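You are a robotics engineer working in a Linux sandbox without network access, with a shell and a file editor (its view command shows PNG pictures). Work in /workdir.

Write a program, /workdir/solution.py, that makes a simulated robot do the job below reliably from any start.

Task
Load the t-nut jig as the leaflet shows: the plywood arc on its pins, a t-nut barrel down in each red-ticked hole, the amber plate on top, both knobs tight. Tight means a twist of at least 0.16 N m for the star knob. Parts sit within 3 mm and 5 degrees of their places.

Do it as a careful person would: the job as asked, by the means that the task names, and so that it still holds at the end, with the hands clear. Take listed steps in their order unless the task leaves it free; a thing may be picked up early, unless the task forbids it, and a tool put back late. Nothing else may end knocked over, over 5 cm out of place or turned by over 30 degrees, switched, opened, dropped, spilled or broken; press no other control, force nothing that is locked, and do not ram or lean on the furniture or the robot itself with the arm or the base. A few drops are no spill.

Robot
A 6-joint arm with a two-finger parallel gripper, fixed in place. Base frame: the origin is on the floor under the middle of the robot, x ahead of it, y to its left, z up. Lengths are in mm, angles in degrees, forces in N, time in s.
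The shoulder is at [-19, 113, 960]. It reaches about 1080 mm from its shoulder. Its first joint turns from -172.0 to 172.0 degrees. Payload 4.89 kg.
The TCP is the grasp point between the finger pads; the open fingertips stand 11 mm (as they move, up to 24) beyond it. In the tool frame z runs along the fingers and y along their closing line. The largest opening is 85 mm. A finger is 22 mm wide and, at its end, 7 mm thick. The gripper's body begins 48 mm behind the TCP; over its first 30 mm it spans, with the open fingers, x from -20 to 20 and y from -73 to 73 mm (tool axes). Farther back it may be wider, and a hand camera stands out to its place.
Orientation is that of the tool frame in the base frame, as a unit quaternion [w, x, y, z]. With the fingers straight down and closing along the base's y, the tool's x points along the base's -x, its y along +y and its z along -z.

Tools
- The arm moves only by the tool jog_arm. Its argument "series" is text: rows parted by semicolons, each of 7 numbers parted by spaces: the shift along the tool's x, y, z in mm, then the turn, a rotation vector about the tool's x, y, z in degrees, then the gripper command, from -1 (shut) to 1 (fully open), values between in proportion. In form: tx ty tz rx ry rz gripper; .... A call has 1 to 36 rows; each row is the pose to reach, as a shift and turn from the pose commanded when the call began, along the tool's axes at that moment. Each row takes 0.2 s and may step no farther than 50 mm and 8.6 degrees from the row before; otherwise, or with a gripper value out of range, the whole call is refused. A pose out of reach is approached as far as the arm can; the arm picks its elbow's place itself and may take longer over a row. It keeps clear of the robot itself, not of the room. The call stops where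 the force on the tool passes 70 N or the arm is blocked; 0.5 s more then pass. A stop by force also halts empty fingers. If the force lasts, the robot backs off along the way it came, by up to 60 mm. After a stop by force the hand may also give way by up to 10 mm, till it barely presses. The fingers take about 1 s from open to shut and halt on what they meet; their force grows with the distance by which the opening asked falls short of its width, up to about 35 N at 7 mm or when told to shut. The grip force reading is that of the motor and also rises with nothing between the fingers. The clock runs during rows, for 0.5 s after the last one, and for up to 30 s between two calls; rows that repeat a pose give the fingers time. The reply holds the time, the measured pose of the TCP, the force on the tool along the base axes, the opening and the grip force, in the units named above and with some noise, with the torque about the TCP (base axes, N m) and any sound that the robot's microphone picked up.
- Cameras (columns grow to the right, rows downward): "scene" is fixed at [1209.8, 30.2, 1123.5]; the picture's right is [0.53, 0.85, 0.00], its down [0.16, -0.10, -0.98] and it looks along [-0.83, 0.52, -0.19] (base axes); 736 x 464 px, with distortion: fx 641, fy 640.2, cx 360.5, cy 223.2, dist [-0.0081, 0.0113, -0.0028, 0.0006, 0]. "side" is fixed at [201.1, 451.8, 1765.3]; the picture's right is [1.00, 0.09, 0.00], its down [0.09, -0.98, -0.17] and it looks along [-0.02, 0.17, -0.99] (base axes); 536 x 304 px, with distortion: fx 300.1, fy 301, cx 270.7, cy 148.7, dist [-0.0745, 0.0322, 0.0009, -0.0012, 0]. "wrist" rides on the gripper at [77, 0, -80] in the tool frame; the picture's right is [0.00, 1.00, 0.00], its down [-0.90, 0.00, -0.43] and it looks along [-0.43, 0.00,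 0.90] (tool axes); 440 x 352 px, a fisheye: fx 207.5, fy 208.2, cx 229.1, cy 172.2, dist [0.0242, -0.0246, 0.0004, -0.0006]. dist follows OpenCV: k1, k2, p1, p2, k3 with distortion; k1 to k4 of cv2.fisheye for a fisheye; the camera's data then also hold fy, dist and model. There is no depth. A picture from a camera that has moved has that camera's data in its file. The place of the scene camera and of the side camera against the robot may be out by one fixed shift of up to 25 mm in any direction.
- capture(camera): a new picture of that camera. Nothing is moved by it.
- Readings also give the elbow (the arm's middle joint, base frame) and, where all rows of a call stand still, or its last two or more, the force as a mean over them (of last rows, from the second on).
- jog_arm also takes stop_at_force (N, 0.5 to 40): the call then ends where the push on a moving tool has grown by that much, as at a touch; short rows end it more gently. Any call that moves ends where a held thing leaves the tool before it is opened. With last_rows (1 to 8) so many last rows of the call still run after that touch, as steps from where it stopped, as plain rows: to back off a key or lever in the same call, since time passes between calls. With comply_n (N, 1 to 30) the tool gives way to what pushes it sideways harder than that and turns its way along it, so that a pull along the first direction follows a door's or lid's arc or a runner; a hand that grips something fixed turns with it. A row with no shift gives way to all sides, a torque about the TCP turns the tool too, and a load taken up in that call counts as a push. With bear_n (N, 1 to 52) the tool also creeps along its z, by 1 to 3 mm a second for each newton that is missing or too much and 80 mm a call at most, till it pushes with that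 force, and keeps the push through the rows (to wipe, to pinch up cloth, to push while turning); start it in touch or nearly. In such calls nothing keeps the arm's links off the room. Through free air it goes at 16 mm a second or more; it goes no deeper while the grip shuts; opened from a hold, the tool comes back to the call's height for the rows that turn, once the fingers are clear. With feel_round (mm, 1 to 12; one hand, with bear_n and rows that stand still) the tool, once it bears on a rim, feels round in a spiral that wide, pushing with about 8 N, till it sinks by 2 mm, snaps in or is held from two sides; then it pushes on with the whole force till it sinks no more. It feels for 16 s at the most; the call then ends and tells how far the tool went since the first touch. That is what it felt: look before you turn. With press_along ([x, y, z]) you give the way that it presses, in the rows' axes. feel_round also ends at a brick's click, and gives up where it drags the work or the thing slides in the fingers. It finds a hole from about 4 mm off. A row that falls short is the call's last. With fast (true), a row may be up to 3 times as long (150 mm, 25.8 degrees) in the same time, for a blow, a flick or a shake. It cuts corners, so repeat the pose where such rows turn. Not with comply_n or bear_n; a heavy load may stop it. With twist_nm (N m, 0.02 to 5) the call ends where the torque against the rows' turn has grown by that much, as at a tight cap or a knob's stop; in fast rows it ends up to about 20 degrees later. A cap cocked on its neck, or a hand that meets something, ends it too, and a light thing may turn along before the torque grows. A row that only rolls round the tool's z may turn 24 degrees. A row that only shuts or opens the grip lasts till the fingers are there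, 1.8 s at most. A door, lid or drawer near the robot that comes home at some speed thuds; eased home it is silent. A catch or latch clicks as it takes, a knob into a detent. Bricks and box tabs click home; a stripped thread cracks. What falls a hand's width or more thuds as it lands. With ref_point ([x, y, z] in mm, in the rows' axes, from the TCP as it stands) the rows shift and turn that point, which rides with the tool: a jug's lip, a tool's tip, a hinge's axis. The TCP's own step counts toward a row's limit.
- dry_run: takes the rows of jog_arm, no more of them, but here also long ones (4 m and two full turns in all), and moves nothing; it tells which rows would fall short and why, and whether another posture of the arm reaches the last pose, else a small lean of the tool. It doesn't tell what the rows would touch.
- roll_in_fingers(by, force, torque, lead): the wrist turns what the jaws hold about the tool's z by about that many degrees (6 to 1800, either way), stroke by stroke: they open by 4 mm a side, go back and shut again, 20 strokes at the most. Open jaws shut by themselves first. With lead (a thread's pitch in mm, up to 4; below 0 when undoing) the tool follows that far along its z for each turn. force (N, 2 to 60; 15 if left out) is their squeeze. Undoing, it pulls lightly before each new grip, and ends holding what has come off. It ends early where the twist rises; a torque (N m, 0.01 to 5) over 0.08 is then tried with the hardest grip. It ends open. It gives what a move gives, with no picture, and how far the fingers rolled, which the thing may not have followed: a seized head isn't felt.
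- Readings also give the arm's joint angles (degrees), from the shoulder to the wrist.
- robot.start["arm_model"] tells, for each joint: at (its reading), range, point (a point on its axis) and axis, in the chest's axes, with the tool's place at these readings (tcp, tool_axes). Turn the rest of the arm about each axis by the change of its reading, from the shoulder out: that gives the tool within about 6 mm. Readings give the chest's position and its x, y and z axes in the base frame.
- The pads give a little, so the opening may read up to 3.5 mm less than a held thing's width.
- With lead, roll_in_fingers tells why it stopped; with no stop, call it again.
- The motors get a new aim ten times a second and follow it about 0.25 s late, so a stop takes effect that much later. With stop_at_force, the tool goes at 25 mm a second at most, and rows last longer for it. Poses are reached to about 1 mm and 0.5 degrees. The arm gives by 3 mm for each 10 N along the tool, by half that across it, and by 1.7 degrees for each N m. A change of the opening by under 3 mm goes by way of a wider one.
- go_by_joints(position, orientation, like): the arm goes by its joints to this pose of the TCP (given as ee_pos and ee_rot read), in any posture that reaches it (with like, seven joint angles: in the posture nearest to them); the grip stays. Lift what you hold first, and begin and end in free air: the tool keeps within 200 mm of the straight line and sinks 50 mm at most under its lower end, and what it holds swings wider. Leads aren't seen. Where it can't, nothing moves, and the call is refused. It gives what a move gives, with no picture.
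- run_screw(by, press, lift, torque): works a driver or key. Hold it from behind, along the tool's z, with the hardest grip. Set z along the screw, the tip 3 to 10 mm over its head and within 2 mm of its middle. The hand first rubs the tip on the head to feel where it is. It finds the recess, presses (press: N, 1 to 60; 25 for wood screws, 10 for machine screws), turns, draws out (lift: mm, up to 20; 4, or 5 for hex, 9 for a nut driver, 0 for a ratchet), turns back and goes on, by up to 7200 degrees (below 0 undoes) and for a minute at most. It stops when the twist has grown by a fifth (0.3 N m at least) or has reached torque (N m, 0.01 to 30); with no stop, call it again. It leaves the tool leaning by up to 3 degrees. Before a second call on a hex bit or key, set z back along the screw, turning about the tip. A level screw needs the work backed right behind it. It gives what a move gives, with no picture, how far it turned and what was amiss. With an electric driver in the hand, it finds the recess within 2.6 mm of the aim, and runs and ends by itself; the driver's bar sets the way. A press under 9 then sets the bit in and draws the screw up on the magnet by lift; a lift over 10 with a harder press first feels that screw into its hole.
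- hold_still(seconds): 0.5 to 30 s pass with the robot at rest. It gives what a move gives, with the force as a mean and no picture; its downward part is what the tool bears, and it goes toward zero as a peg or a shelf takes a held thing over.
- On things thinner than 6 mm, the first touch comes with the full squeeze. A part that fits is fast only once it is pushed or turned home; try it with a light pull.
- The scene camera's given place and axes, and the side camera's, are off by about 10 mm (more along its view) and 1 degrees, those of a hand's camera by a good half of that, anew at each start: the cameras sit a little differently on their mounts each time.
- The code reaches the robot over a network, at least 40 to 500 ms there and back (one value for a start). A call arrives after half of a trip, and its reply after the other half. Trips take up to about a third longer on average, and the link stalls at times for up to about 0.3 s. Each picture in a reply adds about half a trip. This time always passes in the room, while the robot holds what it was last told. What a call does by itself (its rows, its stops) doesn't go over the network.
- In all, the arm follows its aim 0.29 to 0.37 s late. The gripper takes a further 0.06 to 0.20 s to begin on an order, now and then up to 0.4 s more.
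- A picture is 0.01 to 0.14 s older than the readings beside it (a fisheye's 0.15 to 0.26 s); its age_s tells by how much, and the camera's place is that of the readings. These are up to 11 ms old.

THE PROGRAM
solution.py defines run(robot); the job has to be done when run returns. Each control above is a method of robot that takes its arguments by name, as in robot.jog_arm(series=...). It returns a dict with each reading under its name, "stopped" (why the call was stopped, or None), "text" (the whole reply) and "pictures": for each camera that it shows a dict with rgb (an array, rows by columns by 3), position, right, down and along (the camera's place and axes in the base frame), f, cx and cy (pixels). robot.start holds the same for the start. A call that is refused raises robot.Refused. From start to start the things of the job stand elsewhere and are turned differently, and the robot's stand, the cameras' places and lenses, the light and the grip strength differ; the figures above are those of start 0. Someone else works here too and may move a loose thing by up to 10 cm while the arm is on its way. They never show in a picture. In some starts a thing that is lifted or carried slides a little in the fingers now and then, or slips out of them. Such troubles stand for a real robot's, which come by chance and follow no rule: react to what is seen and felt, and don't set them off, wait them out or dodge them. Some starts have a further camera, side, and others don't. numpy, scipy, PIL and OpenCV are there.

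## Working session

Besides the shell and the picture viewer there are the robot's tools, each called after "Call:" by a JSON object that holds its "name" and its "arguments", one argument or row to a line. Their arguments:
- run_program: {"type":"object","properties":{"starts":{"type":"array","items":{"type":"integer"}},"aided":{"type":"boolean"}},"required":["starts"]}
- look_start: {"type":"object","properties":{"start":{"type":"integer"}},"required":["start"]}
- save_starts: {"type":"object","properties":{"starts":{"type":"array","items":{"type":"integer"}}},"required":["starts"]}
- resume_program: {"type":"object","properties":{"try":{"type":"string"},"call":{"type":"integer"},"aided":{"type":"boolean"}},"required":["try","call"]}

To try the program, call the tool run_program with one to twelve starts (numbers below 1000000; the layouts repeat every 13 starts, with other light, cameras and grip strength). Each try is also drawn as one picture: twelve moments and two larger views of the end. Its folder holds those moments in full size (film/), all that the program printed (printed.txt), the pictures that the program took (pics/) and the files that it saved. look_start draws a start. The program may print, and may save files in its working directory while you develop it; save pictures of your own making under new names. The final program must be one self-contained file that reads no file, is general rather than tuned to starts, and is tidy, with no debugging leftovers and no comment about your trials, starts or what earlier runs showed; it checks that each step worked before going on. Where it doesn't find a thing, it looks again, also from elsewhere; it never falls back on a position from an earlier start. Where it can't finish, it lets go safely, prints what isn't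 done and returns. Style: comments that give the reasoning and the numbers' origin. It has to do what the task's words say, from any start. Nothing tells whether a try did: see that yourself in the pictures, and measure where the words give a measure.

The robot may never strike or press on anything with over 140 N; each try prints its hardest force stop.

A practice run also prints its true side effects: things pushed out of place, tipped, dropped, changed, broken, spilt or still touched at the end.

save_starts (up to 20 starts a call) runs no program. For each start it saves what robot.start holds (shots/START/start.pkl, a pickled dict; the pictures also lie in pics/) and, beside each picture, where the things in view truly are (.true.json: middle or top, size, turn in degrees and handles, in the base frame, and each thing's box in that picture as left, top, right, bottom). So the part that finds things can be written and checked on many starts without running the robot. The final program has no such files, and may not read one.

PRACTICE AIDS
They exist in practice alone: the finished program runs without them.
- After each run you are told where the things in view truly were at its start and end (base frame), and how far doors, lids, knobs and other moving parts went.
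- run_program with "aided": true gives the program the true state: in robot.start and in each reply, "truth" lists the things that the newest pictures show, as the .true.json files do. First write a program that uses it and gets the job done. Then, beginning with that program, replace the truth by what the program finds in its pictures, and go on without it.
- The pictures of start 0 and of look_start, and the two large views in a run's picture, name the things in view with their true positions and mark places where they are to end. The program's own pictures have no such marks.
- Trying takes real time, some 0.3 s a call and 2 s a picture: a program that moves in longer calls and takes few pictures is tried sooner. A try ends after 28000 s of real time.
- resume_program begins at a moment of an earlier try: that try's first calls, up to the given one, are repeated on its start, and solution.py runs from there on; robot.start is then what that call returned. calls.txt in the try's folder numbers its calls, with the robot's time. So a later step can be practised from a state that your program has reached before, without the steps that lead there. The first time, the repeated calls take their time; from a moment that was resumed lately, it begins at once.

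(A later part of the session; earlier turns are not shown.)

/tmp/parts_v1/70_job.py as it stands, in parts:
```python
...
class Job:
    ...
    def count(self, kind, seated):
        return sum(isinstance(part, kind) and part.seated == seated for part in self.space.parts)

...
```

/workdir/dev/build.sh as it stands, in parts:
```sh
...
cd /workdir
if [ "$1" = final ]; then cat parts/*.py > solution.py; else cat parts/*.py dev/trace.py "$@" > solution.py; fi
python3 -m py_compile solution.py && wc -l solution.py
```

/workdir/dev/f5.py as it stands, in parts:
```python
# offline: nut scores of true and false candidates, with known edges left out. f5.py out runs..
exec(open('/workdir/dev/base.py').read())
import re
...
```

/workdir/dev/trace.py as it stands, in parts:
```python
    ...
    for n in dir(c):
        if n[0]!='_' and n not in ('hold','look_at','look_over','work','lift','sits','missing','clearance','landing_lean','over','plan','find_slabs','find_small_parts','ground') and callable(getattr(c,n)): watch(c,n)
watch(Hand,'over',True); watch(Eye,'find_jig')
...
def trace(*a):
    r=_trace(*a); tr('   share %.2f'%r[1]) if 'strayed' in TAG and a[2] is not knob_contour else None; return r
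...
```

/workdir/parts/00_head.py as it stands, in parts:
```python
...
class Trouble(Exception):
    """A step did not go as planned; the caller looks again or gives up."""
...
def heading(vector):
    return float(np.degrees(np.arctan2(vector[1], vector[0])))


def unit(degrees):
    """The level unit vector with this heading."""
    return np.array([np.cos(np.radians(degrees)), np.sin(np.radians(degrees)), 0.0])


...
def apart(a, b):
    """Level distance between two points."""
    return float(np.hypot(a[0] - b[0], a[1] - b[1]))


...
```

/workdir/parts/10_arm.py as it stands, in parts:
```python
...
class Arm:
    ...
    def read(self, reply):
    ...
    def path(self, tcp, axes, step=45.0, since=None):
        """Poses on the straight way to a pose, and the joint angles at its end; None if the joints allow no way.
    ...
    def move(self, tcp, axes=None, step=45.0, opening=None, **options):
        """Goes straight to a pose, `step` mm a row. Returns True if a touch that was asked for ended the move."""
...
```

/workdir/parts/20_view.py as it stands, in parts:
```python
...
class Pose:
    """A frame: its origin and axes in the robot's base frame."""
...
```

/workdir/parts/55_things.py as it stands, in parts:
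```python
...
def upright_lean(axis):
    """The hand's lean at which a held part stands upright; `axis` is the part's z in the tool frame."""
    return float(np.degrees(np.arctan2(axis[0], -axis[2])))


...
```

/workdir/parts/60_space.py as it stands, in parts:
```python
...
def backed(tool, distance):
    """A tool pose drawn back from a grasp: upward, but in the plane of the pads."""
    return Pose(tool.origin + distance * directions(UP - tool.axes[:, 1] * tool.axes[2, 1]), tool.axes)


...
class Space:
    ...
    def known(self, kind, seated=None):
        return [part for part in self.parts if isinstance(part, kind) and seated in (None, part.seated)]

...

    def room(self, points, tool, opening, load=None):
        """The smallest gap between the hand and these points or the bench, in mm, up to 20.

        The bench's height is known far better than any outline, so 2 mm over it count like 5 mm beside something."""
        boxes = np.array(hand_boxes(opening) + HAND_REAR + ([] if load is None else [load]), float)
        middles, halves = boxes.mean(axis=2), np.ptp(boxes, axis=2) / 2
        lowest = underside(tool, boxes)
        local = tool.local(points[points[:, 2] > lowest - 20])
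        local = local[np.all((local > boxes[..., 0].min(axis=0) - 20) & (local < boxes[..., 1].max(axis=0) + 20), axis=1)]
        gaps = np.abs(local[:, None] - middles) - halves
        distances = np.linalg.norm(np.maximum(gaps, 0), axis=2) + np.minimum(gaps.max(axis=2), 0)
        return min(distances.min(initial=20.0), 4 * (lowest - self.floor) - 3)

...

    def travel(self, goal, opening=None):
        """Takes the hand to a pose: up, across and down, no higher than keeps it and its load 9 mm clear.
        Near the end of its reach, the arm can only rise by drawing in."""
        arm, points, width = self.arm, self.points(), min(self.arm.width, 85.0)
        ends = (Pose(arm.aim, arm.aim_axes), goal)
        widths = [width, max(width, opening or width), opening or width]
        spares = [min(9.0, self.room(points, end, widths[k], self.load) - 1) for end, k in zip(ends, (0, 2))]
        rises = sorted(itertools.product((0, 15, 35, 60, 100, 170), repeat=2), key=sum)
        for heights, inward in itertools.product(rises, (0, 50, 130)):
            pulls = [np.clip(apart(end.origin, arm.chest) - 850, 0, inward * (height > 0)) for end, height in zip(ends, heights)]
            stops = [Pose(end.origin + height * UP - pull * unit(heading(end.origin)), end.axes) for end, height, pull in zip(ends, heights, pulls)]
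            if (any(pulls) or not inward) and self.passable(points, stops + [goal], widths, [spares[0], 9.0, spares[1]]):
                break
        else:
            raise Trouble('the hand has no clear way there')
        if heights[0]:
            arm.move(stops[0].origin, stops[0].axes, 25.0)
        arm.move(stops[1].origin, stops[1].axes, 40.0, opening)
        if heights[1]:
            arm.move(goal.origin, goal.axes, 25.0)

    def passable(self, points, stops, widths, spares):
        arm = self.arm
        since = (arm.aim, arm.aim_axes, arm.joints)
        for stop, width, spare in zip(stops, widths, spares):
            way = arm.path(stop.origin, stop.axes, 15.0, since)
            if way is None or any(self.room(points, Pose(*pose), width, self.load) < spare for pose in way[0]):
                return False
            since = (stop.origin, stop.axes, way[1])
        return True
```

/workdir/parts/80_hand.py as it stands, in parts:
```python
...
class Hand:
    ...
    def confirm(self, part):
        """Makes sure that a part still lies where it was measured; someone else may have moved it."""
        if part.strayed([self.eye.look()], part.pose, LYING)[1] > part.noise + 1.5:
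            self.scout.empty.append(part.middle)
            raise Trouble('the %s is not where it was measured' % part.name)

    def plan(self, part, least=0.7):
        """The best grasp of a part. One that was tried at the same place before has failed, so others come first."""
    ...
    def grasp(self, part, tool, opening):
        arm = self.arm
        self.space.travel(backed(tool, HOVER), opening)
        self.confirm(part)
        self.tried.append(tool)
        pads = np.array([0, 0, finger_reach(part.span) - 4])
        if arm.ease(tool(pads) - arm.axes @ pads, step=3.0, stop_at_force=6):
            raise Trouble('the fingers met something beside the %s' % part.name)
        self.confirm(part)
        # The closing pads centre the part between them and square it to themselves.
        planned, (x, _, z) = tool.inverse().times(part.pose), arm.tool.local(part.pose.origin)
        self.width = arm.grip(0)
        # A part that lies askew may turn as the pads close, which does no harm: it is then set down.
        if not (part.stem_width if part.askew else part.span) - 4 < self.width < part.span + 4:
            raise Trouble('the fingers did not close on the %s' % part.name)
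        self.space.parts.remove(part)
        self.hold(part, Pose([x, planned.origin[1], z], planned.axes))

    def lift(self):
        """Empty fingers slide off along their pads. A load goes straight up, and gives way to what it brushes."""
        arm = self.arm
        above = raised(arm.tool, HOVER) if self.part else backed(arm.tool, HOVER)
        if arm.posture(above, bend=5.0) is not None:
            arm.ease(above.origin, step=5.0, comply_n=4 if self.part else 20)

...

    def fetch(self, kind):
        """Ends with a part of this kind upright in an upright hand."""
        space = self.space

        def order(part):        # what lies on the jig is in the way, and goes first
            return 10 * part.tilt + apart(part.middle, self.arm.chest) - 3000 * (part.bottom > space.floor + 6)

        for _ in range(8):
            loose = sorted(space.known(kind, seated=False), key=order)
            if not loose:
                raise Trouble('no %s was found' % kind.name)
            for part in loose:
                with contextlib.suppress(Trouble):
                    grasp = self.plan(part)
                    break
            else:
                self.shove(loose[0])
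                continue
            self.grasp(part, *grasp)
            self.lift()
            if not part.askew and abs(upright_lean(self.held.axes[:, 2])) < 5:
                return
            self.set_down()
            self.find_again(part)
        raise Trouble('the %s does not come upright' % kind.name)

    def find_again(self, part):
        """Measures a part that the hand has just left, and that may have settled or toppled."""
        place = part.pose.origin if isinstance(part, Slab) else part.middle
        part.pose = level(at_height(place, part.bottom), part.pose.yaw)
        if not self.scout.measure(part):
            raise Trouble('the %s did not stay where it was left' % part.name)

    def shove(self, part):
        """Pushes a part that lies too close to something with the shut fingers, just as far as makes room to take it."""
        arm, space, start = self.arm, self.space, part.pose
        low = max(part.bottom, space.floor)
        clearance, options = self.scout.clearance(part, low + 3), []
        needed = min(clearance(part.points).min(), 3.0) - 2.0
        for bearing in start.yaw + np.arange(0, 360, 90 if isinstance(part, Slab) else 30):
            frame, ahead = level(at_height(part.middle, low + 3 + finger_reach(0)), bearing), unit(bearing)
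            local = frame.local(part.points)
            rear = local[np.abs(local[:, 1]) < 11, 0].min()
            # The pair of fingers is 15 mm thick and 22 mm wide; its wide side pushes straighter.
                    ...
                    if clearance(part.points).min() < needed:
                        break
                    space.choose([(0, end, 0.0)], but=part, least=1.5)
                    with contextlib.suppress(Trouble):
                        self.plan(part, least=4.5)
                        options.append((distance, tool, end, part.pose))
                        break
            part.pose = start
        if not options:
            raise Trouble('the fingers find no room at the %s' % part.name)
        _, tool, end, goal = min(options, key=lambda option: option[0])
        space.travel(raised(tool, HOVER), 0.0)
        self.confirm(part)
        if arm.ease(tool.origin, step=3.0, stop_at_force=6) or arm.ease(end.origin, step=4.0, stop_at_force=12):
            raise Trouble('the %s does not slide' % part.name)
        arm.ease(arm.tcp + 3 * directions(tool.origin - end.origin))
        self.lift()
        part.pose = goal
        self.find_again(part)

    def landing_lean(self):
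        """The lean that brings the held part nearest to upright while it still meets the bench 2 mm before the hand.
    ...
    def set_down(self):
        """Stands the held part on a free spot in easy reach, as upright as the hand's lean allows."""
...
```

```bash
cd /workdir; python3 - <<'EOF'
def sub(f,a,b,n=1):
    s=open('/workdir/'+f).read(); assert s.count(a)>=1,(f,a); open('/workdir/'+f,'w').write(s.replace(a,b) if n==0 else s.replace(a,b,n))
s=open('parts/60_space.py').read()
s=s[:s.index("    def travel(self")]+'''    def travel(self, goal, opening=None):
        """Takes the hand to a pose: up, across and down, no higher than keeps it and its load 9 mm clear. The opening
        changes on the way across. Near the end of its reach, the arm can only rise by drawing in."""
        arm, points = self.arm, self.points()
        start, before = Pose(arm.aim, arm.aim_axes), min(arm.width, 85.0)
        after = before if opening is None else opening
        openings = [before], np.linspace(before, after, 1 + int(np.ceil(abs(after - before) / 30))), [after]
        spares = (min(9.0, self.room(points, start, before, self.load) - 1), 9.0,
                  min(9.0, self.room(points, goal, after, self.load) - 1))

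        def above(end, height, inward):
            pull = np.clip(apart(end.origin, arm.chest) - 850, 0, inward if height else 0)
            return Pose(end.origin + height * UP - pull * unit(heading(end.origin)), end.axes)

        rises = sorted(itertools.product((0, 15, 35, 60, 100, 170), repeat=2), key=sum)
        far = max(apart(end.origin, arm.chest) for end in (start, goal)) > 850
        for (up, down), inward in itertools.product(rises, (0, 50, 130) if far else (0,)):
            stops = above(start, up, inward), above(goal, down, inward), goal
            if self.passable(points, stops, openings, spares):
                break
        else:
            raise Trouble('the hand has no clear way there')
        if up:
            arm.move(stops[0].origin, stops[0].axes, 25.0)
        arm.move(stops[1].origin, stops[1].axes, 40.0, opening)
        if down:
            arm.move(goal.origin, goal.axes, 25.0)

    def passable(self, points, stops, openings, spares):
        arm = self.arm
        since = (arm.aim, arm.aim_axes, arm.joints)
        for stop, widths, spare in zip(stops, openings, spares):
            way = arm.path(stop.origin, stop.axes, 12.0, since)
            if way is None:
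                return False
            for (tcp, axes), width in itertools.product(way[0], widths):
                if self.room(points, Pose(tcp, axes), width, self.load) < spare:
                    return False
            since = (stop.origin, stop.axes, way[1])
        return True
'''
open('parts/60_space.py','w').write(s)
f='parts/80_hand.py'
sub(f,'''        self.space.travel(backed(tool, HOVER), opening)
        self.confirm(part)
        self.tried.append(tool)
''','''        self.tried.append(tool)
        self.space.travel(backed(tool, HOVER), opening)
        self.confirm(part)
''')
s=open(f).read()
a=s.index("    def fetch(self"); b=s.index("    def find_again(")
s=s[:a]+'''    def take_any(self, parts):
        """Lifts the first of these parts that the fingers have room at, and returns it; None if there is none."""
        for part in parts:
            try:
                grasp = self.plan(part)
            except Trouble:
                continue
            self.grasp(part, *grasp)
            self.lift()
            return part
        return None

    def fetch(self, kind):
        """Ends with a part of this kind upright in an upright hand. One that is hemmed in is pushed free, or else
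        its nearest loose neighbour is moved away."""
        space = self.space

        def order(part):        # what lies on the jig is in the way, and goes first
            return 10 * part.tilt + apart(part.middle, self.arm.chest) - 3000 * (part.bottom > space.floor + 6)

        for _ in range(8):
            loose = sorted(space.known(kind, seated=False), key=order)
            if not loose:
                raise Trouble('no %s was found' % kind.name)
            part = self.take_any(loose)
            if part and not part.askew and abs(upright_lean(self.held.axes[:, 2])) < 5:
                return
            if part is None and self.shove(loose[0]):
                continue
            part = part or self.take_any(space.neighbours(loose[0]))
            if part is None:
                raise Trouble('the fingers find no room at the %s' % kind.name)
            self.set_down()
            self.find_again(part)
        raise Trouble('the %s cannot be taken upright' % kind.name)

'''+s[b:]
s=s.replace('''just as far as makes room to take it."""''','''just as far as makes room to take it.
        Returns False if there is no way to.\"\"\"''')
s=s.replace('''        if not options:
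            raise Trouble('the fingers find no room at the %s' % part.name)
''','''        if not options:
            return False
''')
s=s.replace('''        part.pose = goal
        self.find_again(part)
''','''        part.pose = goal
        self.find_again(part)
        return True
''')
open(f,'w').write(s)
sub('parts/60_space.py','''    def room(self''','''    def neighbours(self, part):
        """The loose parts within 60 mm of this one, nearest first."""
        gaps = {other: np.linalg.norm(other.points[:, None] - part.points[::4], axis=2).min()
                for other in self.known(Part, seated=False) if other is not part}
        return sorted((other for other in gaps if gaps[other] < 60), key=gaps.get)

    def room(self''')
sub('dev/trace.py',"'ground')","'ground','blank','take_any')")
EOF
sed -n '/def set_down/,/self.release/p' parts/80_hand.py; f=runs/017_start18/trace.txt; n=$(grep -n "set_down the held" $f | head -1 | cut -d: -f1); sed -n "$((n-14)),$((n))p" $f | sed 's/^ *//; s/  */ /g' | cut -c1-200
```

```text
    def set_down(self):
        """Stands the held part on a free spot in easy reach, as upright as the hand's lean allows."""
        arm, space, part, grid = self.arm, self.space, self.part, self.scout.grid
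        spots = grid.points()[::16, ::16][grid.x[::16, ::16] < 360]
        spots = spots[np.linalg.norm((spots - arm.chest)[:, :2], axis=1) < 900]
        lean, clearance, options = self.landing_lean(), self.scout.clearance(None, space.floor), []
        for yaw in self.scout.jig.yaw + np.arange(0, 360, 30):
            hand = Pose([0, 0, 0], hand_pose(yaw, lean))
            points = hand(self.held(part.shape))
            lowest = min(points[:, 2].min(), underside(hand, hand_boxes(self.width)) - 2)
            tcps = spots - at_height(points.mean(axis=0), lowest)
            options += [(apart(tcp, arm.tcp) / 200 + max(0, 50 - room) / 5, Pose(tcp, hand.axes), part.span + 10)
                        for tcp, room in zip(tcps, clearance(tcps[:, None] + points[::5]).min(axis=1)) if room > 6]
        tool, opening = space.choose(options, least=4)
        space.travel(raised(tool, HOVER))
        if not arm.ease(tool.origin + 4 * UP, step=3.0, stop_at_force=6):
            arm.ease(tool.origin - 2 * UP, step=1.0, stop_at_force=3)
        self.release(opening)
#890 jog_ t1786 [ 552. -652.3 799.5] yaw 210.09 lean 64.79 side -0.27 w 19.9 F [ 0.3 -0.1 0.4] rows 1 
> confirm Nut@[ 538.53 -661.46 747.36]/180 s24.15
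#892 pic 260
< strayed [P([ 538.56 -662.46 755.01] rv[ -4.96 -179.93 -0. ]) 1.00] of P([ 538.56 -661.46 755.01] rv[ -4.96 -179.93 -0. ]) rel P([-0.06 -1. 0. ] rv[0. 0. 0.]) TRUE [539.0, -662.0, 748.0] yaw -77.0 ti
#893 jog_ t1790 [ 552.6 -653.1 769.7] yaw 210.20 lean 64.68 side -0.24 w 19.9 F [0.2 0.9 0. ] rows 11 {'comply_n': 20, 'stop_at_force': 6} 
> confirm Nut@[ 538.53 -661.46 747.36]/180 s24.15
#895 pic 261
< strayed [P([ 539. -661.21 755.01] rv[ -4.96 -179.93 -0. ]) 0.50] of P([ 538.56 -661.46 755.01] rv[ -4.96 -179.93 -0. ]) rel P([-0.42 0.27 0. ] rv[0. 0. 0.]) TRUE [539.0, -662.0, 748.0] yaw -77.0 til
#896 jog_ t1793 [ 552.6 -653.1 769.9] yaw 210.20 lean 64.68 side -0.24 w 8.2 F [-0.6 0.7 -0.3] rows 2 
< grasp None 24s
#897 jog_ t1795 [ 552.7 -653.3 799.8] yaw 210.20 lean 64.68 side -0.24 w 0.0 F [ 0.3 -0.3 -0.5] rows 6 {'comply_n': 4} 
> set_down 
#898 jog_ t1796 [ 552.6 -653.3 799.6] yaw 210.25 lean 64.70 side -0.33 w 0.0 F [-0.4 0.5 0.5] rows 14 stopped in row 1: the held thing left the tool; the commanded pose is now the measured one 
TEXT t: 1796.3 | ee_pos: [552.6, -653.3, 799.6] | ee_rot: [-0.516, -0.219, 0.816, -0.142] | contact_force: [-0.4, 0.5, 0.5] | ft_torque: [0.03, -0.05, -0.04] | gripper_width: 0.0 | finger_force: 20.9 
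<! set_down the held thing left the tool
```

```bash
cd /workdir && ls && wc -l parts/* && cat dev/build.sh && sh dev/build.sh && python3 -m py_compile solution.py && echo ok
```

```text
__pycache__
dev
parts
pics
runs
shots
solution.py
start0
v
   70 parts/00_head.py
   44 parts/05_parts.py
  148 parts/10_arm.py
  238 parts/20_view.py
  129 parts/30_jig.py
  255 parts/40_fit.py
  122 parts/50_survey.py
  231 parts/55_things.py
  124 parts/60_space.py
  146 parts/70_scout.py
  263 parts/80_hand.py
   83 parts/90_job.py
 1853 total
#!/bin/sh
cd /workdir
if [ "$1" = final ]; then cat parts/*.py > solution.py; else cat parts/*.py dev/trace.py "$@" > solution.py; fi
python3 -m py_compile solution.py && wc -l solution.py
1930 solution.py
ok
```

```bash
cd /workdir && cat parts/00_head* parts/05_parts* parts/10_arm*
```

```text
import contextlib
import itertools

import cv2
import numpy as np
from scipy import ndimage
from scipy.optimize import least_squares, minimize
from scipy.spatial.transform import Rotation

UP = np.array([0.0, 0.0, 1.0])


class Trouble(Exception):
    """A step did not go as planned; the caller looks again or gives up."""


def turn(axis, degrees):
    return Rotation.from_euler(axis, degrees, degrees=True).as_matrix()


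def rotvec(matrix):
    return Rotation.from_matrix(matrix).as_rotvec(degrees=True)


def from_rotvec(vector):
    return Rotation.from_rotvec(vector, degrees=True).as_matrix()


def wrap(degrees, period=360.0):
    return (degrees + period / 2) % period - period / 2


def heading(vector):
    return float(np.degrees(np.arctan2(vector[1], vector[0])))


def unit(degrees):
    """The level unit vector with this heading."""
    return np.array([np.cos(np.radians(degrees)), np.sin(np.radians(degrees)), 0.0])


def at_height(point, z):
    return np.array([point[0], point[1], z], float)


def apart(a, b):
    """Level distance between two points."""
    return float(np.hypot(a[0] - b[0], a[1] - b[1]))


def hand_pose(yaw, lean=0.0):
    """Fingers down with the camera on the side that yaw points to; a positive lean lifts the camera."""
    x = unit(yaw)
    return np.column_stack([x, np.cross(-UP, x), -UP]) @ turn('y', lean)


def finger_reach(opening):
    """How far the fingertips stand beyond the TCP: the fingers swing on 57.5 mm links (11 mm open, 24 mm shut)."""
    return np.sqrt(57.5 ** 2 - (opening / 2 - 5.7) ** 2) - 33.3


def hand_boxes(opening):
    """The gripper as boxes in the tool frame (x, y and z ranges), sized on its outline in the hand camera's picture."""
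    tip, half = finger_reach(opening), opening / 2
    taper = ((0, 8.2), (2, 10.5), (6, 13.4), (11, 16.5))        # from so far behind the tip on, a finger is so thick
    finger = [((-11, 11), (half, half + thick), (tip - 45, tip - behind)) for behind, thick in taper]
    finger += [((-14, 14), (half - 1, half + 32), (tip - 60, tip - 42)),        # its links
               ((-20, 20), (half - 1, max(half + 32, 64)), (-100, tip - 58))]
    mirrored = [(x, (-y[1], -y[0]), z) for x, y, z in finger]
    return finger + mirrored + [((-32, 32), (-42, 42), (-130, -62))]


# ------------------------------------------------------------------------------------------------ the kit
# Sizes in mm, triangulated from hand-camera pictures of the parts. The jig's frame has its origin on the bench under
# the middle of the base, x along the base and y toward the studs' side.

BENCH_GUESS = 740.0                     # only aims the first look; the height is then measured
HIGH = BENCH_GUESS + 340                # the leaflets, 265 tall, are the tallest things on the bench
CAMERA = np.array([77.0, 0.0, -80.0])   # the hand camera in the tool frame, as far as aiming it needs
HAND_REAR = [((60, 96), (-20, 20), (-112, -64)),       # the camera,
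             ((30, 80), (-14, 14), (-135, -95)),       # its stalk,
             ((-57, 57), (-50, 50), (-150, -76)),      # the gripper's housing
             ((-47, 47), (-47, 47), (-290, -130))]     # and the wrist, as boxes in the tool frame
WRIST_BEHIND = 242.0                    # from the TCP to where the last two joints' axes cross
LEANS = (-40.0, 66.0)                   # beyond these, the camera or the wrist would meet the bench
HOVER = 30.0                            # this far above a grasp, the fingertips clear any loose part
BASE_SIZE, BASE_TOP = (280.0, 120.0), 18.0
SCREW_RADIUS = 4.75
SCREWS = np.array([[x, y, BASE_TOP] for x in (-128.0, 128.0) for y in (-48.0, 48.0)])
PINS = np.array([[x, -16.85, BASE_TOP + 12.5] for x in (-76.95, 76.95)])        # their domed tops
STUDS = np.array([[x, 12.0, BASE_TOP + 42.0] for x in (-116.0, 116.0)])         # their tops

# The arc's frame lies in its underside, where the jig's origin falls once it sits on its pins.
ARC_THICK, ARC_CENTRE = 15.0, np.array([0.0, -119.1, 0.0])
ARC_RADII, ARC_HALF_ANGLE, HOLE_RADIUS = (108.0, 166.5), 45.0, 4.4
HOLE_ANGLES = np.repeat([-22.5, 0.0, 22.5], 4)
HOLE_RADII = np.tile(119.1 + 12.67 * np.arange(4), 3)
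NUT_HOLES = np.array([ARC_CENTRE + r * unit(90 - a) + ARC_THICK * UP for a, r in zip(HOLE_ANGLES, HOLE_RADII)])
ARC_HOLES = np.vstack([NUT_HOLES, [at_height(pin, ARC_THICK) for pin in PINS]])

PLATE_SIZE, PLATE_THICK = (266.0, 58.0), 10.0
BOARD_SIZE, BOARD_TOP = (96.0, 136.0), 18.0
KNOB_RADIUS, KNOB_HEIGHT, HUB_RADIUS = 17.5, 26.0, 8.0     # the head is the upper half
THREAD = 7.0                            # how far a knob runs down its stud

# A nut's frame lies in the end of its barrel, with z toward the flange.
NUT_HEIGHT, FLANGE_RADIUS, FLANGE_THICK, BARREL_RADIUS, BORE_RADIUS = 15.3, 11.0, 1.5, 4.0, 3.3

# How far a fit may move a part, in mm and degrees along its own axes.
FREE = (20, 20, 20, 20, 20, 20)         # one that may be anywhere
FLAT = (20, 20, 0.2, 0.1, 0.1, 20)      # one that lies flat
LYING = (3, 3, 0.2, 0.1, 0.1, 3)        # one that was measured before
HELD = (3, 3, 2, 3, 6, 20)              # one in the fingers
SEATED = (4, 4, 3, 1, 3, 20)            # one on the jig


# ------------------------------------------------------------------------------------------------ the arm

class Arm:
    """Moves the tool to poses in the base frame.

    Rows count from the commanded pose, and the tool scatters round that by about 0.5 mm. So the commanded pose is
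    kept here, rather than taken from each reading, which would add the scatter up."""

    def __init__(self, robot):
        self.robot = robot
        start = robot.start
        self.model = {key: np.array(value, float) for key, value in start['arm_model'].items()}
        self.chest, self.chest_axes = np.array(start['chest position']), np.array(start['chest axes']).T
        self.read(start)
        self.aim, self.aim_axes = self.tcp, self.axes
        self.opening = min(self.width, 85.0)

    @property
    def tool(self):
        return Pose(self.tcp, self.axes)

    def read(self, reply):
        w, x, y, z = reply['ee_rot']
        self.tcp, self.axes = np.array(reply['ee_pos'], float), Rotation.from_quat([x, y, z, w]).as_matrix()
        self.joints = np.array(reply['joint angles'], float)
        self.width = reply['gripper_width']
        self.force = np.array(reply.get('mean force', reply['contact_force']), float)
        self.reply = reply
        return reply

    def chain(self, joints):
        """TCP, tool axes, and each joint's point and axis at these joint angles."""
        model, axes, shift = self.model, self.chest_axes, self.chest
        points, directions = [], []
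        for point, axis, change in zip(model['point'], model['axis'], joints - model['at']):
            points.append(axes @ point + shift)
            directions.append(axes @ axis)
            step = cv2.Rodrigues(axis * np.radians(change))[0]
            axes, shift = axes @ step, shift + axes @ (point - step @ point)
        return axes @ model['tcp'] + shift, axes @ model['tool_axes'].T, np.array(points), np.array(directions)

    def solve(self, tcp, axes, joints):
        """Joint angles for a pose, in the posture of the given ones; None when out of reach."""
        joints = joints.copy()
        for _ in range(25):
            now, now_axes, points, directions = self.chain(joints)
            # An error of 1 rad weighs like 300 mm.
            error = np.r_[tcp - now, 300 * cv2.Rodrigues(axes @ now_axes.T)[0].ravel()]
            if np.linalg.norm(error) < 1.0:
                return joints
            jacobian = np.hstack([np.cross(directions, now - points), 300 * directions]).T
            step = np.degrees(jacobian.T @ np.linalg.solve(jacobian @ jacobian.T + 25 * np.eye(6), error))
            joints += step * min(1.0, 20 / np.abs(step).max())
        return None

    def allowed(self, joints, spare=4.0):
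        low, high = self.model['range'].T
        return joints is not None and bool(np.all(((joints > low + spare) & (joints < high - spare)) | (low == high)))

    def posture(self, tool, bend=12.0):
        """Joint angles for a tool pose, or None. An elbow bent by less than `bend` degrees is too near the reach's end,
        and a wrist folded beyond 142 degrees brings the hand too near the forearm."""
        seed = self.joints.copy()
        seed[0] += wrap(heading(tool.origin) - heading(self.tcp))
        seed[3] = max(seed[3], 40.0)
        joints = self.solve(tool.origin, tool.axes, seed)
        if joints is None or joints[3] < bend or joints[5] > 142:
            return None
        joints[6] = wrap(joints[6])
        return joints if self.allowed(joints, 5.0) else None

    def path(self, tcp, axes, step=45.0, since=None):
        """Poses on the straight way to a pose, and the joint angles at its end; None if the joints allow no way.

        The tool's lean and its roll change evenly. The roll goes the long way round if the wrist's stop bars the short."""
        start, start_axes, joints = since or (self.aim, self.aim_axes, self.joints)
        leans, yaws = [], []
        for frame in (start_axes, axes):
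            pivot = np.cross(-UP, frame[:, 2])
            lean = pivot / max(np.linalg.norm(pivot), 1e-9) * np.degrees(np.arccos(np.clip(-frame[2, 2], -1, 1)))
            leans.append(lean)
            yaws.append(heading(from_rotvec(-lean) @ frame[:, 0]))
        short = wrap(yaws[1] - yaws[0])
        for roll in (short, short - np.copysign(360, short)):
            angle = np.hypot(roll, np.linalg.norm(leans[1] - leans[0]))
            count = int(max(1, np.ceil(np.linalg.norm(tcp - start) / step), np.ceil(angle / 7.5)))
            poses = [(start + k * (tcp - start),
                      from_rotvec(leans[0] + k * (leans[1] - leans[0])) @ hand_pose(yaws[0] + k * roll))
                     for k in np.arange(1, count + 1) / count]
            angles = joints
            for pose in poses[:-1][2::3] + poses[-1:]:
                angles = self.solve(*pose, angles)
                if not self.allowed(angles):
                    break
            else:
                return poses, angles
        return None

    def jog(self, poses, **options):
        grip = np.clip(self.opening / 42.5 - 1, -1, 1)
        rows = [np.r_[self.aim_axes.T @ (tcp - self.aim), rotvec(self.aim_axes.T @ axes), grip] for tcp, axes in poses]
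        series = '; '.join(' '.join('%.3f' % value for value in row) for row in rows)
        return self.read(self.robot.jog_arm(series=series, **options))

    def move(self, tcp, axes=None, step=45.0, opening=None, **options):
        """Goes straight to a pose, `step` mm a row. Returns True if a touch that was asked for ended the move."""
        way = self.path(np.array(tcp, float), self.aim_axes if axes is None else axes, step)
        if way is None:
            raise Trouble('a pose is out of reach')
        if opening is not None:
            self.opening = opening
        poses = way[0]
        # 22 rows turn by 165 degrees at most, so that a call's rotation vectors never wrap.
        batch = 22 if np.linalg.norm(rotvec(self.aim_axes.T @ poses[0][1])) > 4.5 else 36
        for first in range(0, len(poses), batch):
            rows = poses[first:first + batch]
            stopped = self.jog(rows, **options)['stopped']
            self.aim, self.aim_axes = rows[-1]
            if not stopped and self.astray():
                self.rest()     # the arm may only be late
            failed = stopped or self.astray()
            if failed or 'comply_n' in options:
                self.aim, self.aim_axes = self.tcp, self.axes
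            if stopped and 'as was asked' in stopped:
                return True
            if failed:
                raise Trouble(stopped.split(': ', 1)[-1].split(';')[0] if stopped else 'the arm fell short of its aim')
        return False

    def astray(self):
        return np.linalg.norm(self.tcp - self.aim) > 8 or np.linalg.norm(rotvec(self.axes.T @ self.aim_axes)) > 3

    def ease(self, tcp, step=2.0, comply_n=20, **options):
        """A short, exact shift. A yielding call counts from where the tool is and follows its rows to about 0.2 mm,
        as long as it has no turn to make."""
        self.aim, self.aim_axes = self.tcp, self.axes
        return self.move(tcp, self.axes, step, comply_n=comply_n, **options)

    def grip(self, opening):
        """Sets the opening (0: shut, with full force) and returns the width that the fingers came to."""
        self.opening = opening
        self.jog([(self.aim, self.aim_axes)] * 2)
        return self.width

    def rest(self, seconds=0.5):
        return self.read(self.robot.hold_still(seconds=seconds))
```

```bash
cd /workdir && cat parts/20_view* parts/30_jig*
```

```text
# ------------------------------------------------------------------------------------------------ pictures

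class Pose:
    """A frame: its origin and axes in the robot's base frame."""

    def __init__(self, origin, axes=None):
        self.origin = np.array(origin, float)
        self.axes = np.eye(3) if axes is None else axes

    @property
    def yaw(self):
        return heading(self.axes[:, 0])

    def __call__(self, points):
        return np.asarray(points, float) @ self.axes.T + self.origin

    def local(self, points):
        return (np.asarray(points, float) - self.origin) @ self.axes

    def times(self, other):
        return Pose(self(other.origin), self.axes @ other.axes)

    def inverse(self):
        return Pose(-self.origin @ self.axes, self.axes.T)

    def nudged(self, change):
        """Shifted by change[:3] (mm) and turned by change[3:] (degrees), along its own axes."""
        return Pose(self(change[:3]), self.axes @ from_rotvec(change[3:]))


def level(origin, yaw):
    return Pose(origin, turn('z', yaw))


class View:
    """A picture with its camera. Colours are read as logarithms, so that light and colour cast only add to them."""

    def __init__(self, picture, mount=np.zeros(6)):
        u, _, vt = np.linalg.svd(np.column_stack([picture['right'], picture['down'], picture['along']]))
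        self.given = Pose(picture['position'], u @ vt)
        self.camera = self.given.nudged(mount)
        self.focal = np.array([picture['f'], picture.get('fy', picture['f'])])
        self.centre = np.array([picture['cx'], picture['cy']])
        self.dist = np.r_[picture.get('dist', []), np.zeros(5)]
        self.fisheye = picture.get('model') == 'fisheye'
        self.rgb = np.asarray(picture['rgb'])[..., :3].astype(np.float32)
        rows, columns = np.indices(self.rgb.shape[:2])
        self.usable = np.ones(self.rgb.shape[:2], np.float32)
        self.crests, self.known_edges = None, []
        if self.fisheye:    # its image circle ends about 1.08 focal lengths from the middle
            self.usable[np.hypot(columns - self.centre[0], rows - self.centre[1]) > 1.03 * self.focal[0]] = 0

    def project(self, points):
        q, k = self.camera.local(points), self.dist
        if self.fisheye:
            r = np.hypot(q[..., 0], q[..., 1]) + 1e-9
            angle = np.minimum(np.arctan2(r, q[..., 2]), 1.5)
            a = angle ** 2
            bent = angle * (1 + a * (k[0] + a * (k[1] + a * (k[2] + a * k[3]))))
            return q[..., :2] * (bent / r)[..., None] * self.focal + self.centre
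        depth = np.maximum(q[..., 2], 1.0)
        x, y = np.clip(q[..., 0] / depth, -1.5, 1.5), np.clip(q[..., 1] / depth, -1.5, 1.5)
        a = x * x + y * y
        gain = 1 + a * (k[0] + a * (k[1] + a * k[4]))
        return np.stack([x * gain + 2 * k[2] * x * y + k[3] * (a + 2 * x * x),
                         y * gain + 2 * k[3] * x * y + k[2] * (a + 2 * y * y)], -1) * self.focal + self.centre

    def sample(self, points):
        """The colours at which these points appear, and whether they are in sight."""
        pixels = self.project(points)
        return np.log(pick(self.rgb, pixels) + 8), pick(self.usable, pixels) > 0.99

    def edges(self, pixels):
        """The sharp edges at these pixels: cos and sin of twice the direction across them, about 1 long if clear."""
        if self.crests is None:
            self.crests = self.find_crests()
        return pick(self.crests, 2 * pixels + 0.5)

    def find_crests(self):
        """The picture's edges at twice its size. They are thinned to their crests, so that a faint one counts nearly
        like a strong one, and a soft shadow not. Those that run along a known edge are left out."""
        fine = np.log(np.maximum(cv2.resize(self.rgb, None, fx=2, fy=2, interpolation=cv2.INTER_CUBIC), 0) + 8)
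        dy, dx = np.gradient(cv2.GaussianBlur(fine, None, 1.3), 0.5, axis=(0, 1))
        cos, sin = (dx * dx - dy * dy).mean(axis=2), 2 * (dx * dy).mean(axis=2)
        steep, angle = np.hypot(cos, sin) ** 0.5, np.arctan2(sin, cos)
        here = np.moveaxis(np.indices(steep.shape, np.float32)[::-1], 0, -1)
        across = np.stack([np.cos(angle / 2), np.sin(angle / 2)], -1)
        beside = {k: pick(steep, here + k * across) for k in (-4, -1, 1, 4)}
        rise = np.maximum(steep - (beside[-4] + beside[4]) / 2 - 0.005, 0)      # grain makes up to 0.005 a pixel
        crest = (steep >= beside[-1]) & (steep > beside[1]) & (cv2.resize(self.usable, None, fx=2, fy=2) > 0.99)
        along = np.zeros_like(across)
        for outline in self.known_edges:
            pixels = 2 * self.project(outline) + 0.5
            for a, b in zip(pixels, np.roll(pixels, 1, axis=0)):
                cv2.line(along, np.int32(a), np.int32(b), unit(heading(b - a))[:2], 12)
        crest &= ~along.any(axis=-1) | (np.abs((along * across).sum(axis=-1)) > np.sin(np.radians(12)))
        weight = crest * rise / (rise + 0.012)
        field = np.stack([weight * np.cos(angle), weight * np.sin(angle)], -1)
        return cv2.GaussianBlur(field, None, 1.8) * 4.5     # the blur lowers a line to 1 / 4.5

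    def hide(self, points, margin=1):
        """Marks the outline of a convex body as out of sight. The fisheye bends its edges, hence their middles."""
        points = np.vstack([points, [(a + b) / 2 for a, b in itertools.combinations(points, 2)]])
        outline = cv2.convexHull(np.round(self.project(points)).astype(np.int32))
        cv2.fillPoly(self.usable, [outline], 0)
        cv2.polylines(self.usable, [outline], True, 0, 2 * margin + 1)


def pick(image, pixels):
    """The image's values at an array of pixel places, zero outside it."""
    flat = pixels.reshape(-1, 2).astype(np.float32)
    padded = np.vstack([flat, np.zeros((512 - len(flat) % 512, 2), np.float32)]).reshape(-1, 512, 2)
    values = cv2.remap(image, padded, None, cv2.INTER_LINEAR)
    return values.reshape((-1,) + image.shape[2:])[:len(flat)].reshape(pixels.shape[:-1] + image.shape[2:])


def warmth(colour):
    return colour[..., 0] - colour[..., 2]


def redness(colour):
    return colour[..., 0] - colour[..., 1]


def greenness(colour):
    return colour[..., 1] - (colour[..., 0] + colour[..., 2]) / 2


def ramp(value, low, high):
    return np.clip((value - low) / (high - low), 0, 1)


class Grid:
    """A raster in the x-y plane of a frame; rows run along y."""

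    def __init__(self, frame, xs, ys, cell):
        self.frame, self.cell, self.low = frame, cell, np.array([xs[0], ys[0]], float)
        self.x, self.y = np.meshgrid(np.arange(xs[0], xs[1] + cell / 2, cell), np.arange(ys[0], ys[1] + cell / 2, cell))

    def points(self, z=0.0):
        return self.frame(np.stack([self.x, self.y, np.full(self.x.shape, z)], -1))

    def place(self, row, column, z=0.0):
        return self.frame([*(self.low + self.cell * np.array([column, row])), z])

    def cells(self, points):
        """Column and row of these points."""
        return (self.frame.local(points)[..., :2] - self.low) / self.cell

    def mask(self, outline, grow=0.0):
        mask = np.zeros(self.x.shape, np.uint8)
        corners = [np.round(self.cells(outline) * 16).astype(np.int32)]
        cv2.fillPoly(mask, corners, 1, shift=4)
        if grow > 0:
            cv2.polylines(mask, corners, True, 1, int(round(2 * grow / self.cell)), shift=4)
        return mask > 0

    def match(self, image, outline, period, rim=10.0, step=4.0):
        """Where a shape stands out most from the rim round it: the contrast and the shape's pose."""
        reach = self.cell * np.ceil((np.linalg.norm(outline[:, :2], axis=1).max() + rim) / self.cell)
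        stencil = Grid(Pose([0, 0, 0]), (-reach, reach), (-reach, reach), self.cell)
        best = (-np.inf, None)
        for yaw in np.arange(0, period, step):
            turned = level([0, 0, 0], yaw)(outline)
            inside = stencil.mask(turned)
            around = stencil.mask(turned, rim) & ~inside
            kernel = (inside / inside.sum() - around / around.sum()).astype(np.float32)
            contrast = cv2.filter2D(image.astype(np.float32), -1, kernel, borderType=cv2.BORDER_REPLICATE)
            row, column = np.unravel_index(contrast.argmax(), contrast.shape)
            if contrast[row, column] > best[0]:
                best = (float(contrast[row, column]), level(self.place(row, column), self.frame.yaw + yaw))
        return best


def disc(radius):
    """A round stencil; the radius is in cells."""
    size = 2 * int(round(radius)) + 1
    return cv2.getStructuringElement(cv2.MORPH_ELLIPSE, (size, size))


def grown(mask, radius):
    return cv2.dilate(mask.astype(np.uint8), disc(radius)) > 0


def opened(mask, radius):
    return cv2.morphologyEx(mask.astype(np.uint8), cv2.MORPH_OPEN, disc(radius)) > 0


def rectangle(size):
    return np.array([[-1, -1, 0], [1, -1, 0], [1, 1, 0], [-1, 1, 0]]) * np.r_[size, 0] / 2


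def circle(radius, count=24, z=0.0):
    return np.array([radius * unit(angle) + z * UP for angle in np.arange(count) * 360 / count])


def arc_outline(count=25):
    angles = np.linspace(-ARC_HALF_ANGLE, ARC_HALF_ANGLE, count)
    return np.array([ARC_CENTRE + r * unit(90 - side * a) for r, side in zip(ARC_RADII, (1, -1)) for a in angles])


def rim(outline, spacing):
    """Points along an outline."""
    sides = zip(outline, np.roll(outline, -1, axis=0))
    return np.vstack([np.linspace(a, b, int(apart(a, b) / spacing) + 1, endpoint=False) for a, b in sides])


def corners(box):
    return np.array(list(itertools.product(*box)), float)


def spot(view, pose, radius, measure, reach):
    """The middle of a round spot that lies in a frame's x-y plane near its origin, and how far it stands out.

    The spot is where `measure` is high. Its own shading must not pull the middle aside, so the measure is cut off
    at about half of the spot's contrast before the centroid is taken. Returns (None, 0) when out of sight."""
    span = reach + radius + 4
    grid = Grid(pose, (-span, span), (-span, span), 0.4)
    colour, seen = view.sample(grid.points())
    value = measure(colour)
    offsets = np.arange(-int((radius + 3.6) / grid.cell), int((radius + 3.6) / grid.cell) + 1) * grid.cell
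    r = np.hypot(*np.meshgrid(offsets, offsets))
    disc, ring = r < radius - 0.5, (r > radius + 1.2) & (r < radius + 3.6)
    contrast = cv2.filter2D(value, -1, (disc / disc.sum() - ring / ring.sum()).astype(np.float32))
    whole = cv2.filter2D((~seen).astype(np.float32), -1, (r < radius + 2.5).astype(np.float32)) < 0.5
    contrast[~whole | (np.hypot(grid.x, grid.y) > reach)] = 0
    best = np.unravel_index(contrast.argmax(), contrast.shape)
    if contrast[best] <= 0:
        return None, 0.0
    x, y = grid.x[best], grid.y[best]
    for _ in range(3):
        r = np.hypot(grid.x - x, grid.y - y)
        ground = np.median(value[seen & (r > radius + 1.2) & (r < radius + 3.6)])
        weight = ramp(value - ground, 0.2 * contrast[best], 0.6 * contrast[best]) * ramp(radius + 2.2 - r, 0, 1) + 1e-9
        x, y = (weight * grid.x).sum() / weight.sum(), (weight * grid.y).sum() / weight.sum()
    return pose([x, y, 0]), float(contrast[best])


# ------------------------------------------------------------------------------------------------ finding the jig

def spot_base(view, around, reach, cell):
    """The best match for the jig's base in a picture: the largest step in redness on the bench is its red-brown top."""
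    grid = Grid(Pose(at_height(around, BENCH_GUESS + BASE_TOP)), (-reach, reach), (-reach, reach), cell)
    colour, seen = view.sample(grid.points())
    if not seen.any():
        return 0.0, None
    red = redness(colour) - np.median(redness(colour)[seen])
    return grid.match(np.clip(red * seen, -0.3, 0.6), rectangle(BASE_SIZE), 180, rim=20, step=cell)


def find_screws(view, jig, reach):
    """The base's grey screw heads in a picture, as (place on the jig, pixel) pairs."""
    found = []
    for screw in SCREWS:
        middle, contrast = spot(view, Pose(jig(screw), jig.axes), SCREW_RADIUS, lambda colour: -redness(colour), reach)
        if contrast > 0.12:
            found.append((screw, view.project(middle)))
    return found


def fit_mount(views, sightings, jig, mount):
    """The camera's true seat on the hand and the jig's pose that explain all sightings, and their errors in pixels."""
    def errors(values):
        pose = level(values[:3], values[3])
        rows = []
        for view, found in zip(views, sightings):
            view.camera = view.given.nudged(values[4:])
            rows += [view.project(pose(screw)) - pixel for screw, pixel in found]
        return np.array(rows)

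    def misfit(values):
        # A sighting is good to 0.2 px. The mount is known to 8 mm and 0.7 degrees, the bench's height to about 15 mm.
        prior = np.r_[values[4:7] / 8, values[7:] / 0.7, (values[2] - BENCH_GUESS) / 15]
        return np.r_[errors(values).ravel() / 0.2, prior]

    values = least_squares(misfit, np.r_[jig.origin, jig.yaw, mount], loss='soft_l1', f_scale=1.5).x
    return level(values[:3], values[3]), values[4:], np.linalg.norm(errors(values), axis=1)


def face_studs(views, jig):
    """The base's outline and screws are the same after a half turn; the steel of its pins and studs tells which way."""
    steel = np.vstack([PINS - 4 * UP, STUDS - 10 * UP, STUDS - 25 * UP])
    poses = [jig, level(jig.origin, jig.yaw + 180)]
    reds = []
    for pose in poses:
        samples = [view.sample(pose(steel)) for view in views]
        reds.append(np.mean(np.concatenate([redness(colour)[seen] for colour, seen in samples])))
    return poses[int(np.argmin(reds))]


class Eye:
    """The hand camera."""

    def __init__(self, arm):
        self.arm, self.mount, self.calibrated = arm, np.zeros(6), False

    def look(self):
        self.arm.rest()         # a picture is up to 0.26 s older than its readings
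        view = View(self.arm.robot.capture(camera='wrist')['pictures']['wrist'], self.mount)
        view.tool = Pose(self.arm.tcp, self.arm.axes)
        for box in hand_boxes(min(self.arm.width, 85.0)):
            view.hide(view.tool(corners(box)), 2 if self.calibrated else 14)
        return view

    def look_from(self, place, axes):
        """A picture with the camera at this place, or as much nearer to the robot as the arm's reach asks."""
        inward = -unit(heading(place))
        for retreat in range(0, 300, 20):
            tcp = place - axes @ CAMERA + retreat * inward
            if self.arm.path(tcp, axes) is not None:
                break
        self.arm.move(tcp, axes)
        return self.look()

    def find_jig(self):
        """The jig's pose. The start's pictures say where to look first; after that the hand sweeps round the robot."""
        arm, pictures = self.arm, self.arm.robot.start['pictures']
        guesses = (spot_base(View(pictures[name]), arm.chest, 1100, 6)[1] for name in ('side', 'scene') if name in pictures)
        ahead = heading(arm.tcp)
        sweep = (800 * unit(ahead + swing) for swing in (0, 35, -35, 70, -70, 105, -105, 140, -140))
        for place in itertools.chain((guess.origin for guess in guesses if guess is not None), sweep):
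            try:
                self.swing_to(heading(place))
                contrast, pose = spot_base(self.look(), 750 * unit(heading(place)), 450, 5)
                if contrast > 0.2:
                    return self.calibrate(level(pose.origin - BASE_TOP * UP, pose.yaw))
            except Trouble as trouble:
                print('The jig is not there:', trouble)
        raise Trouble('the jig was not found')

    def swing_to(self, bearing):
        """Takes the hand round the robot, high over everything on the bench, to look outward at this bearing."""
        arm = self.arm
        arm.move(at_height(arm.aim, HIGH), opening=85.0)
        now = heading(arm.aim)
        for between in np.linspace(now, bearing, int(abs(bearing - now) / 30) + 2)[1:]:
            arm.move(at_height(640 * unit(between), HIGH), hand_pose(between + 180))

    def calibrate(self, jig):
        """Measures the jig's pose and the camera's seat from the base's four screws.

        Opposite yaws show the seat's sideways error, leans its error in height, and different heights its tilt."""
        if jig.axes[:, 1] @ jig.origin < 0:
            jig = level(jig.origin, jig.yaw + 180)
        stands = [((0, -130, 380), -90, 0), ((0, -60, 290), -90, 0), ((0, -40, 230), -90, 25), ((0, -170, 200), -90, -25),
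                  ((-70, -20, 200), 180, 0), ((90, -20, 200), 180, 20), ((70, -20, 200), 0, 0), ((-90, -20, 200), 0, 20)]
        views, sightings, mount = [], [], np.zeros(6)
        for place, yaw, lean in stands:
            views.append(self.look_from(jig(place), hand_pose(jig.yaw + yaw, lean)))
            views[-1].camera = views[-1].given.nudged(mount)
            if len(views) == 1:
                # Only the real base, at the bench's height, keeps its place and size when seen from elsewhere.
                contrast, pose = spot_base(views[0], jig.origin, 220, 2.5)
                if contrast < 0.2 or apart(pose.origin, jig.origin) > 50:
                    raise Trouble('what looked like the base does not keep its place')
                jig = level(at_height(pose.origin, jig.origin[2]), jig.yaw + wrap(pose.yaw - jig.yaw, 180))
            sightings.append(find_screws(views[-1], jig, 9 if len(views) < 3 else 15))
            if sum(map(len, sightings)) < 2 * len(views):
                raise Trouble('the base shows no screws')
            jig, mount, errors = fit_mount(views, sightings, jig, mount)
        jig, mount, errors = fit_mount(views, [find_screws(view, jig, 2) for view in views], jig, mount)
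        if len(errors) < 14 or np.median(errors) > 0.6:
            raise Trouble('the screws do not fit the base')
        self.mount, self.calibrated = mount, True
        return face_studs(views, jig)
```

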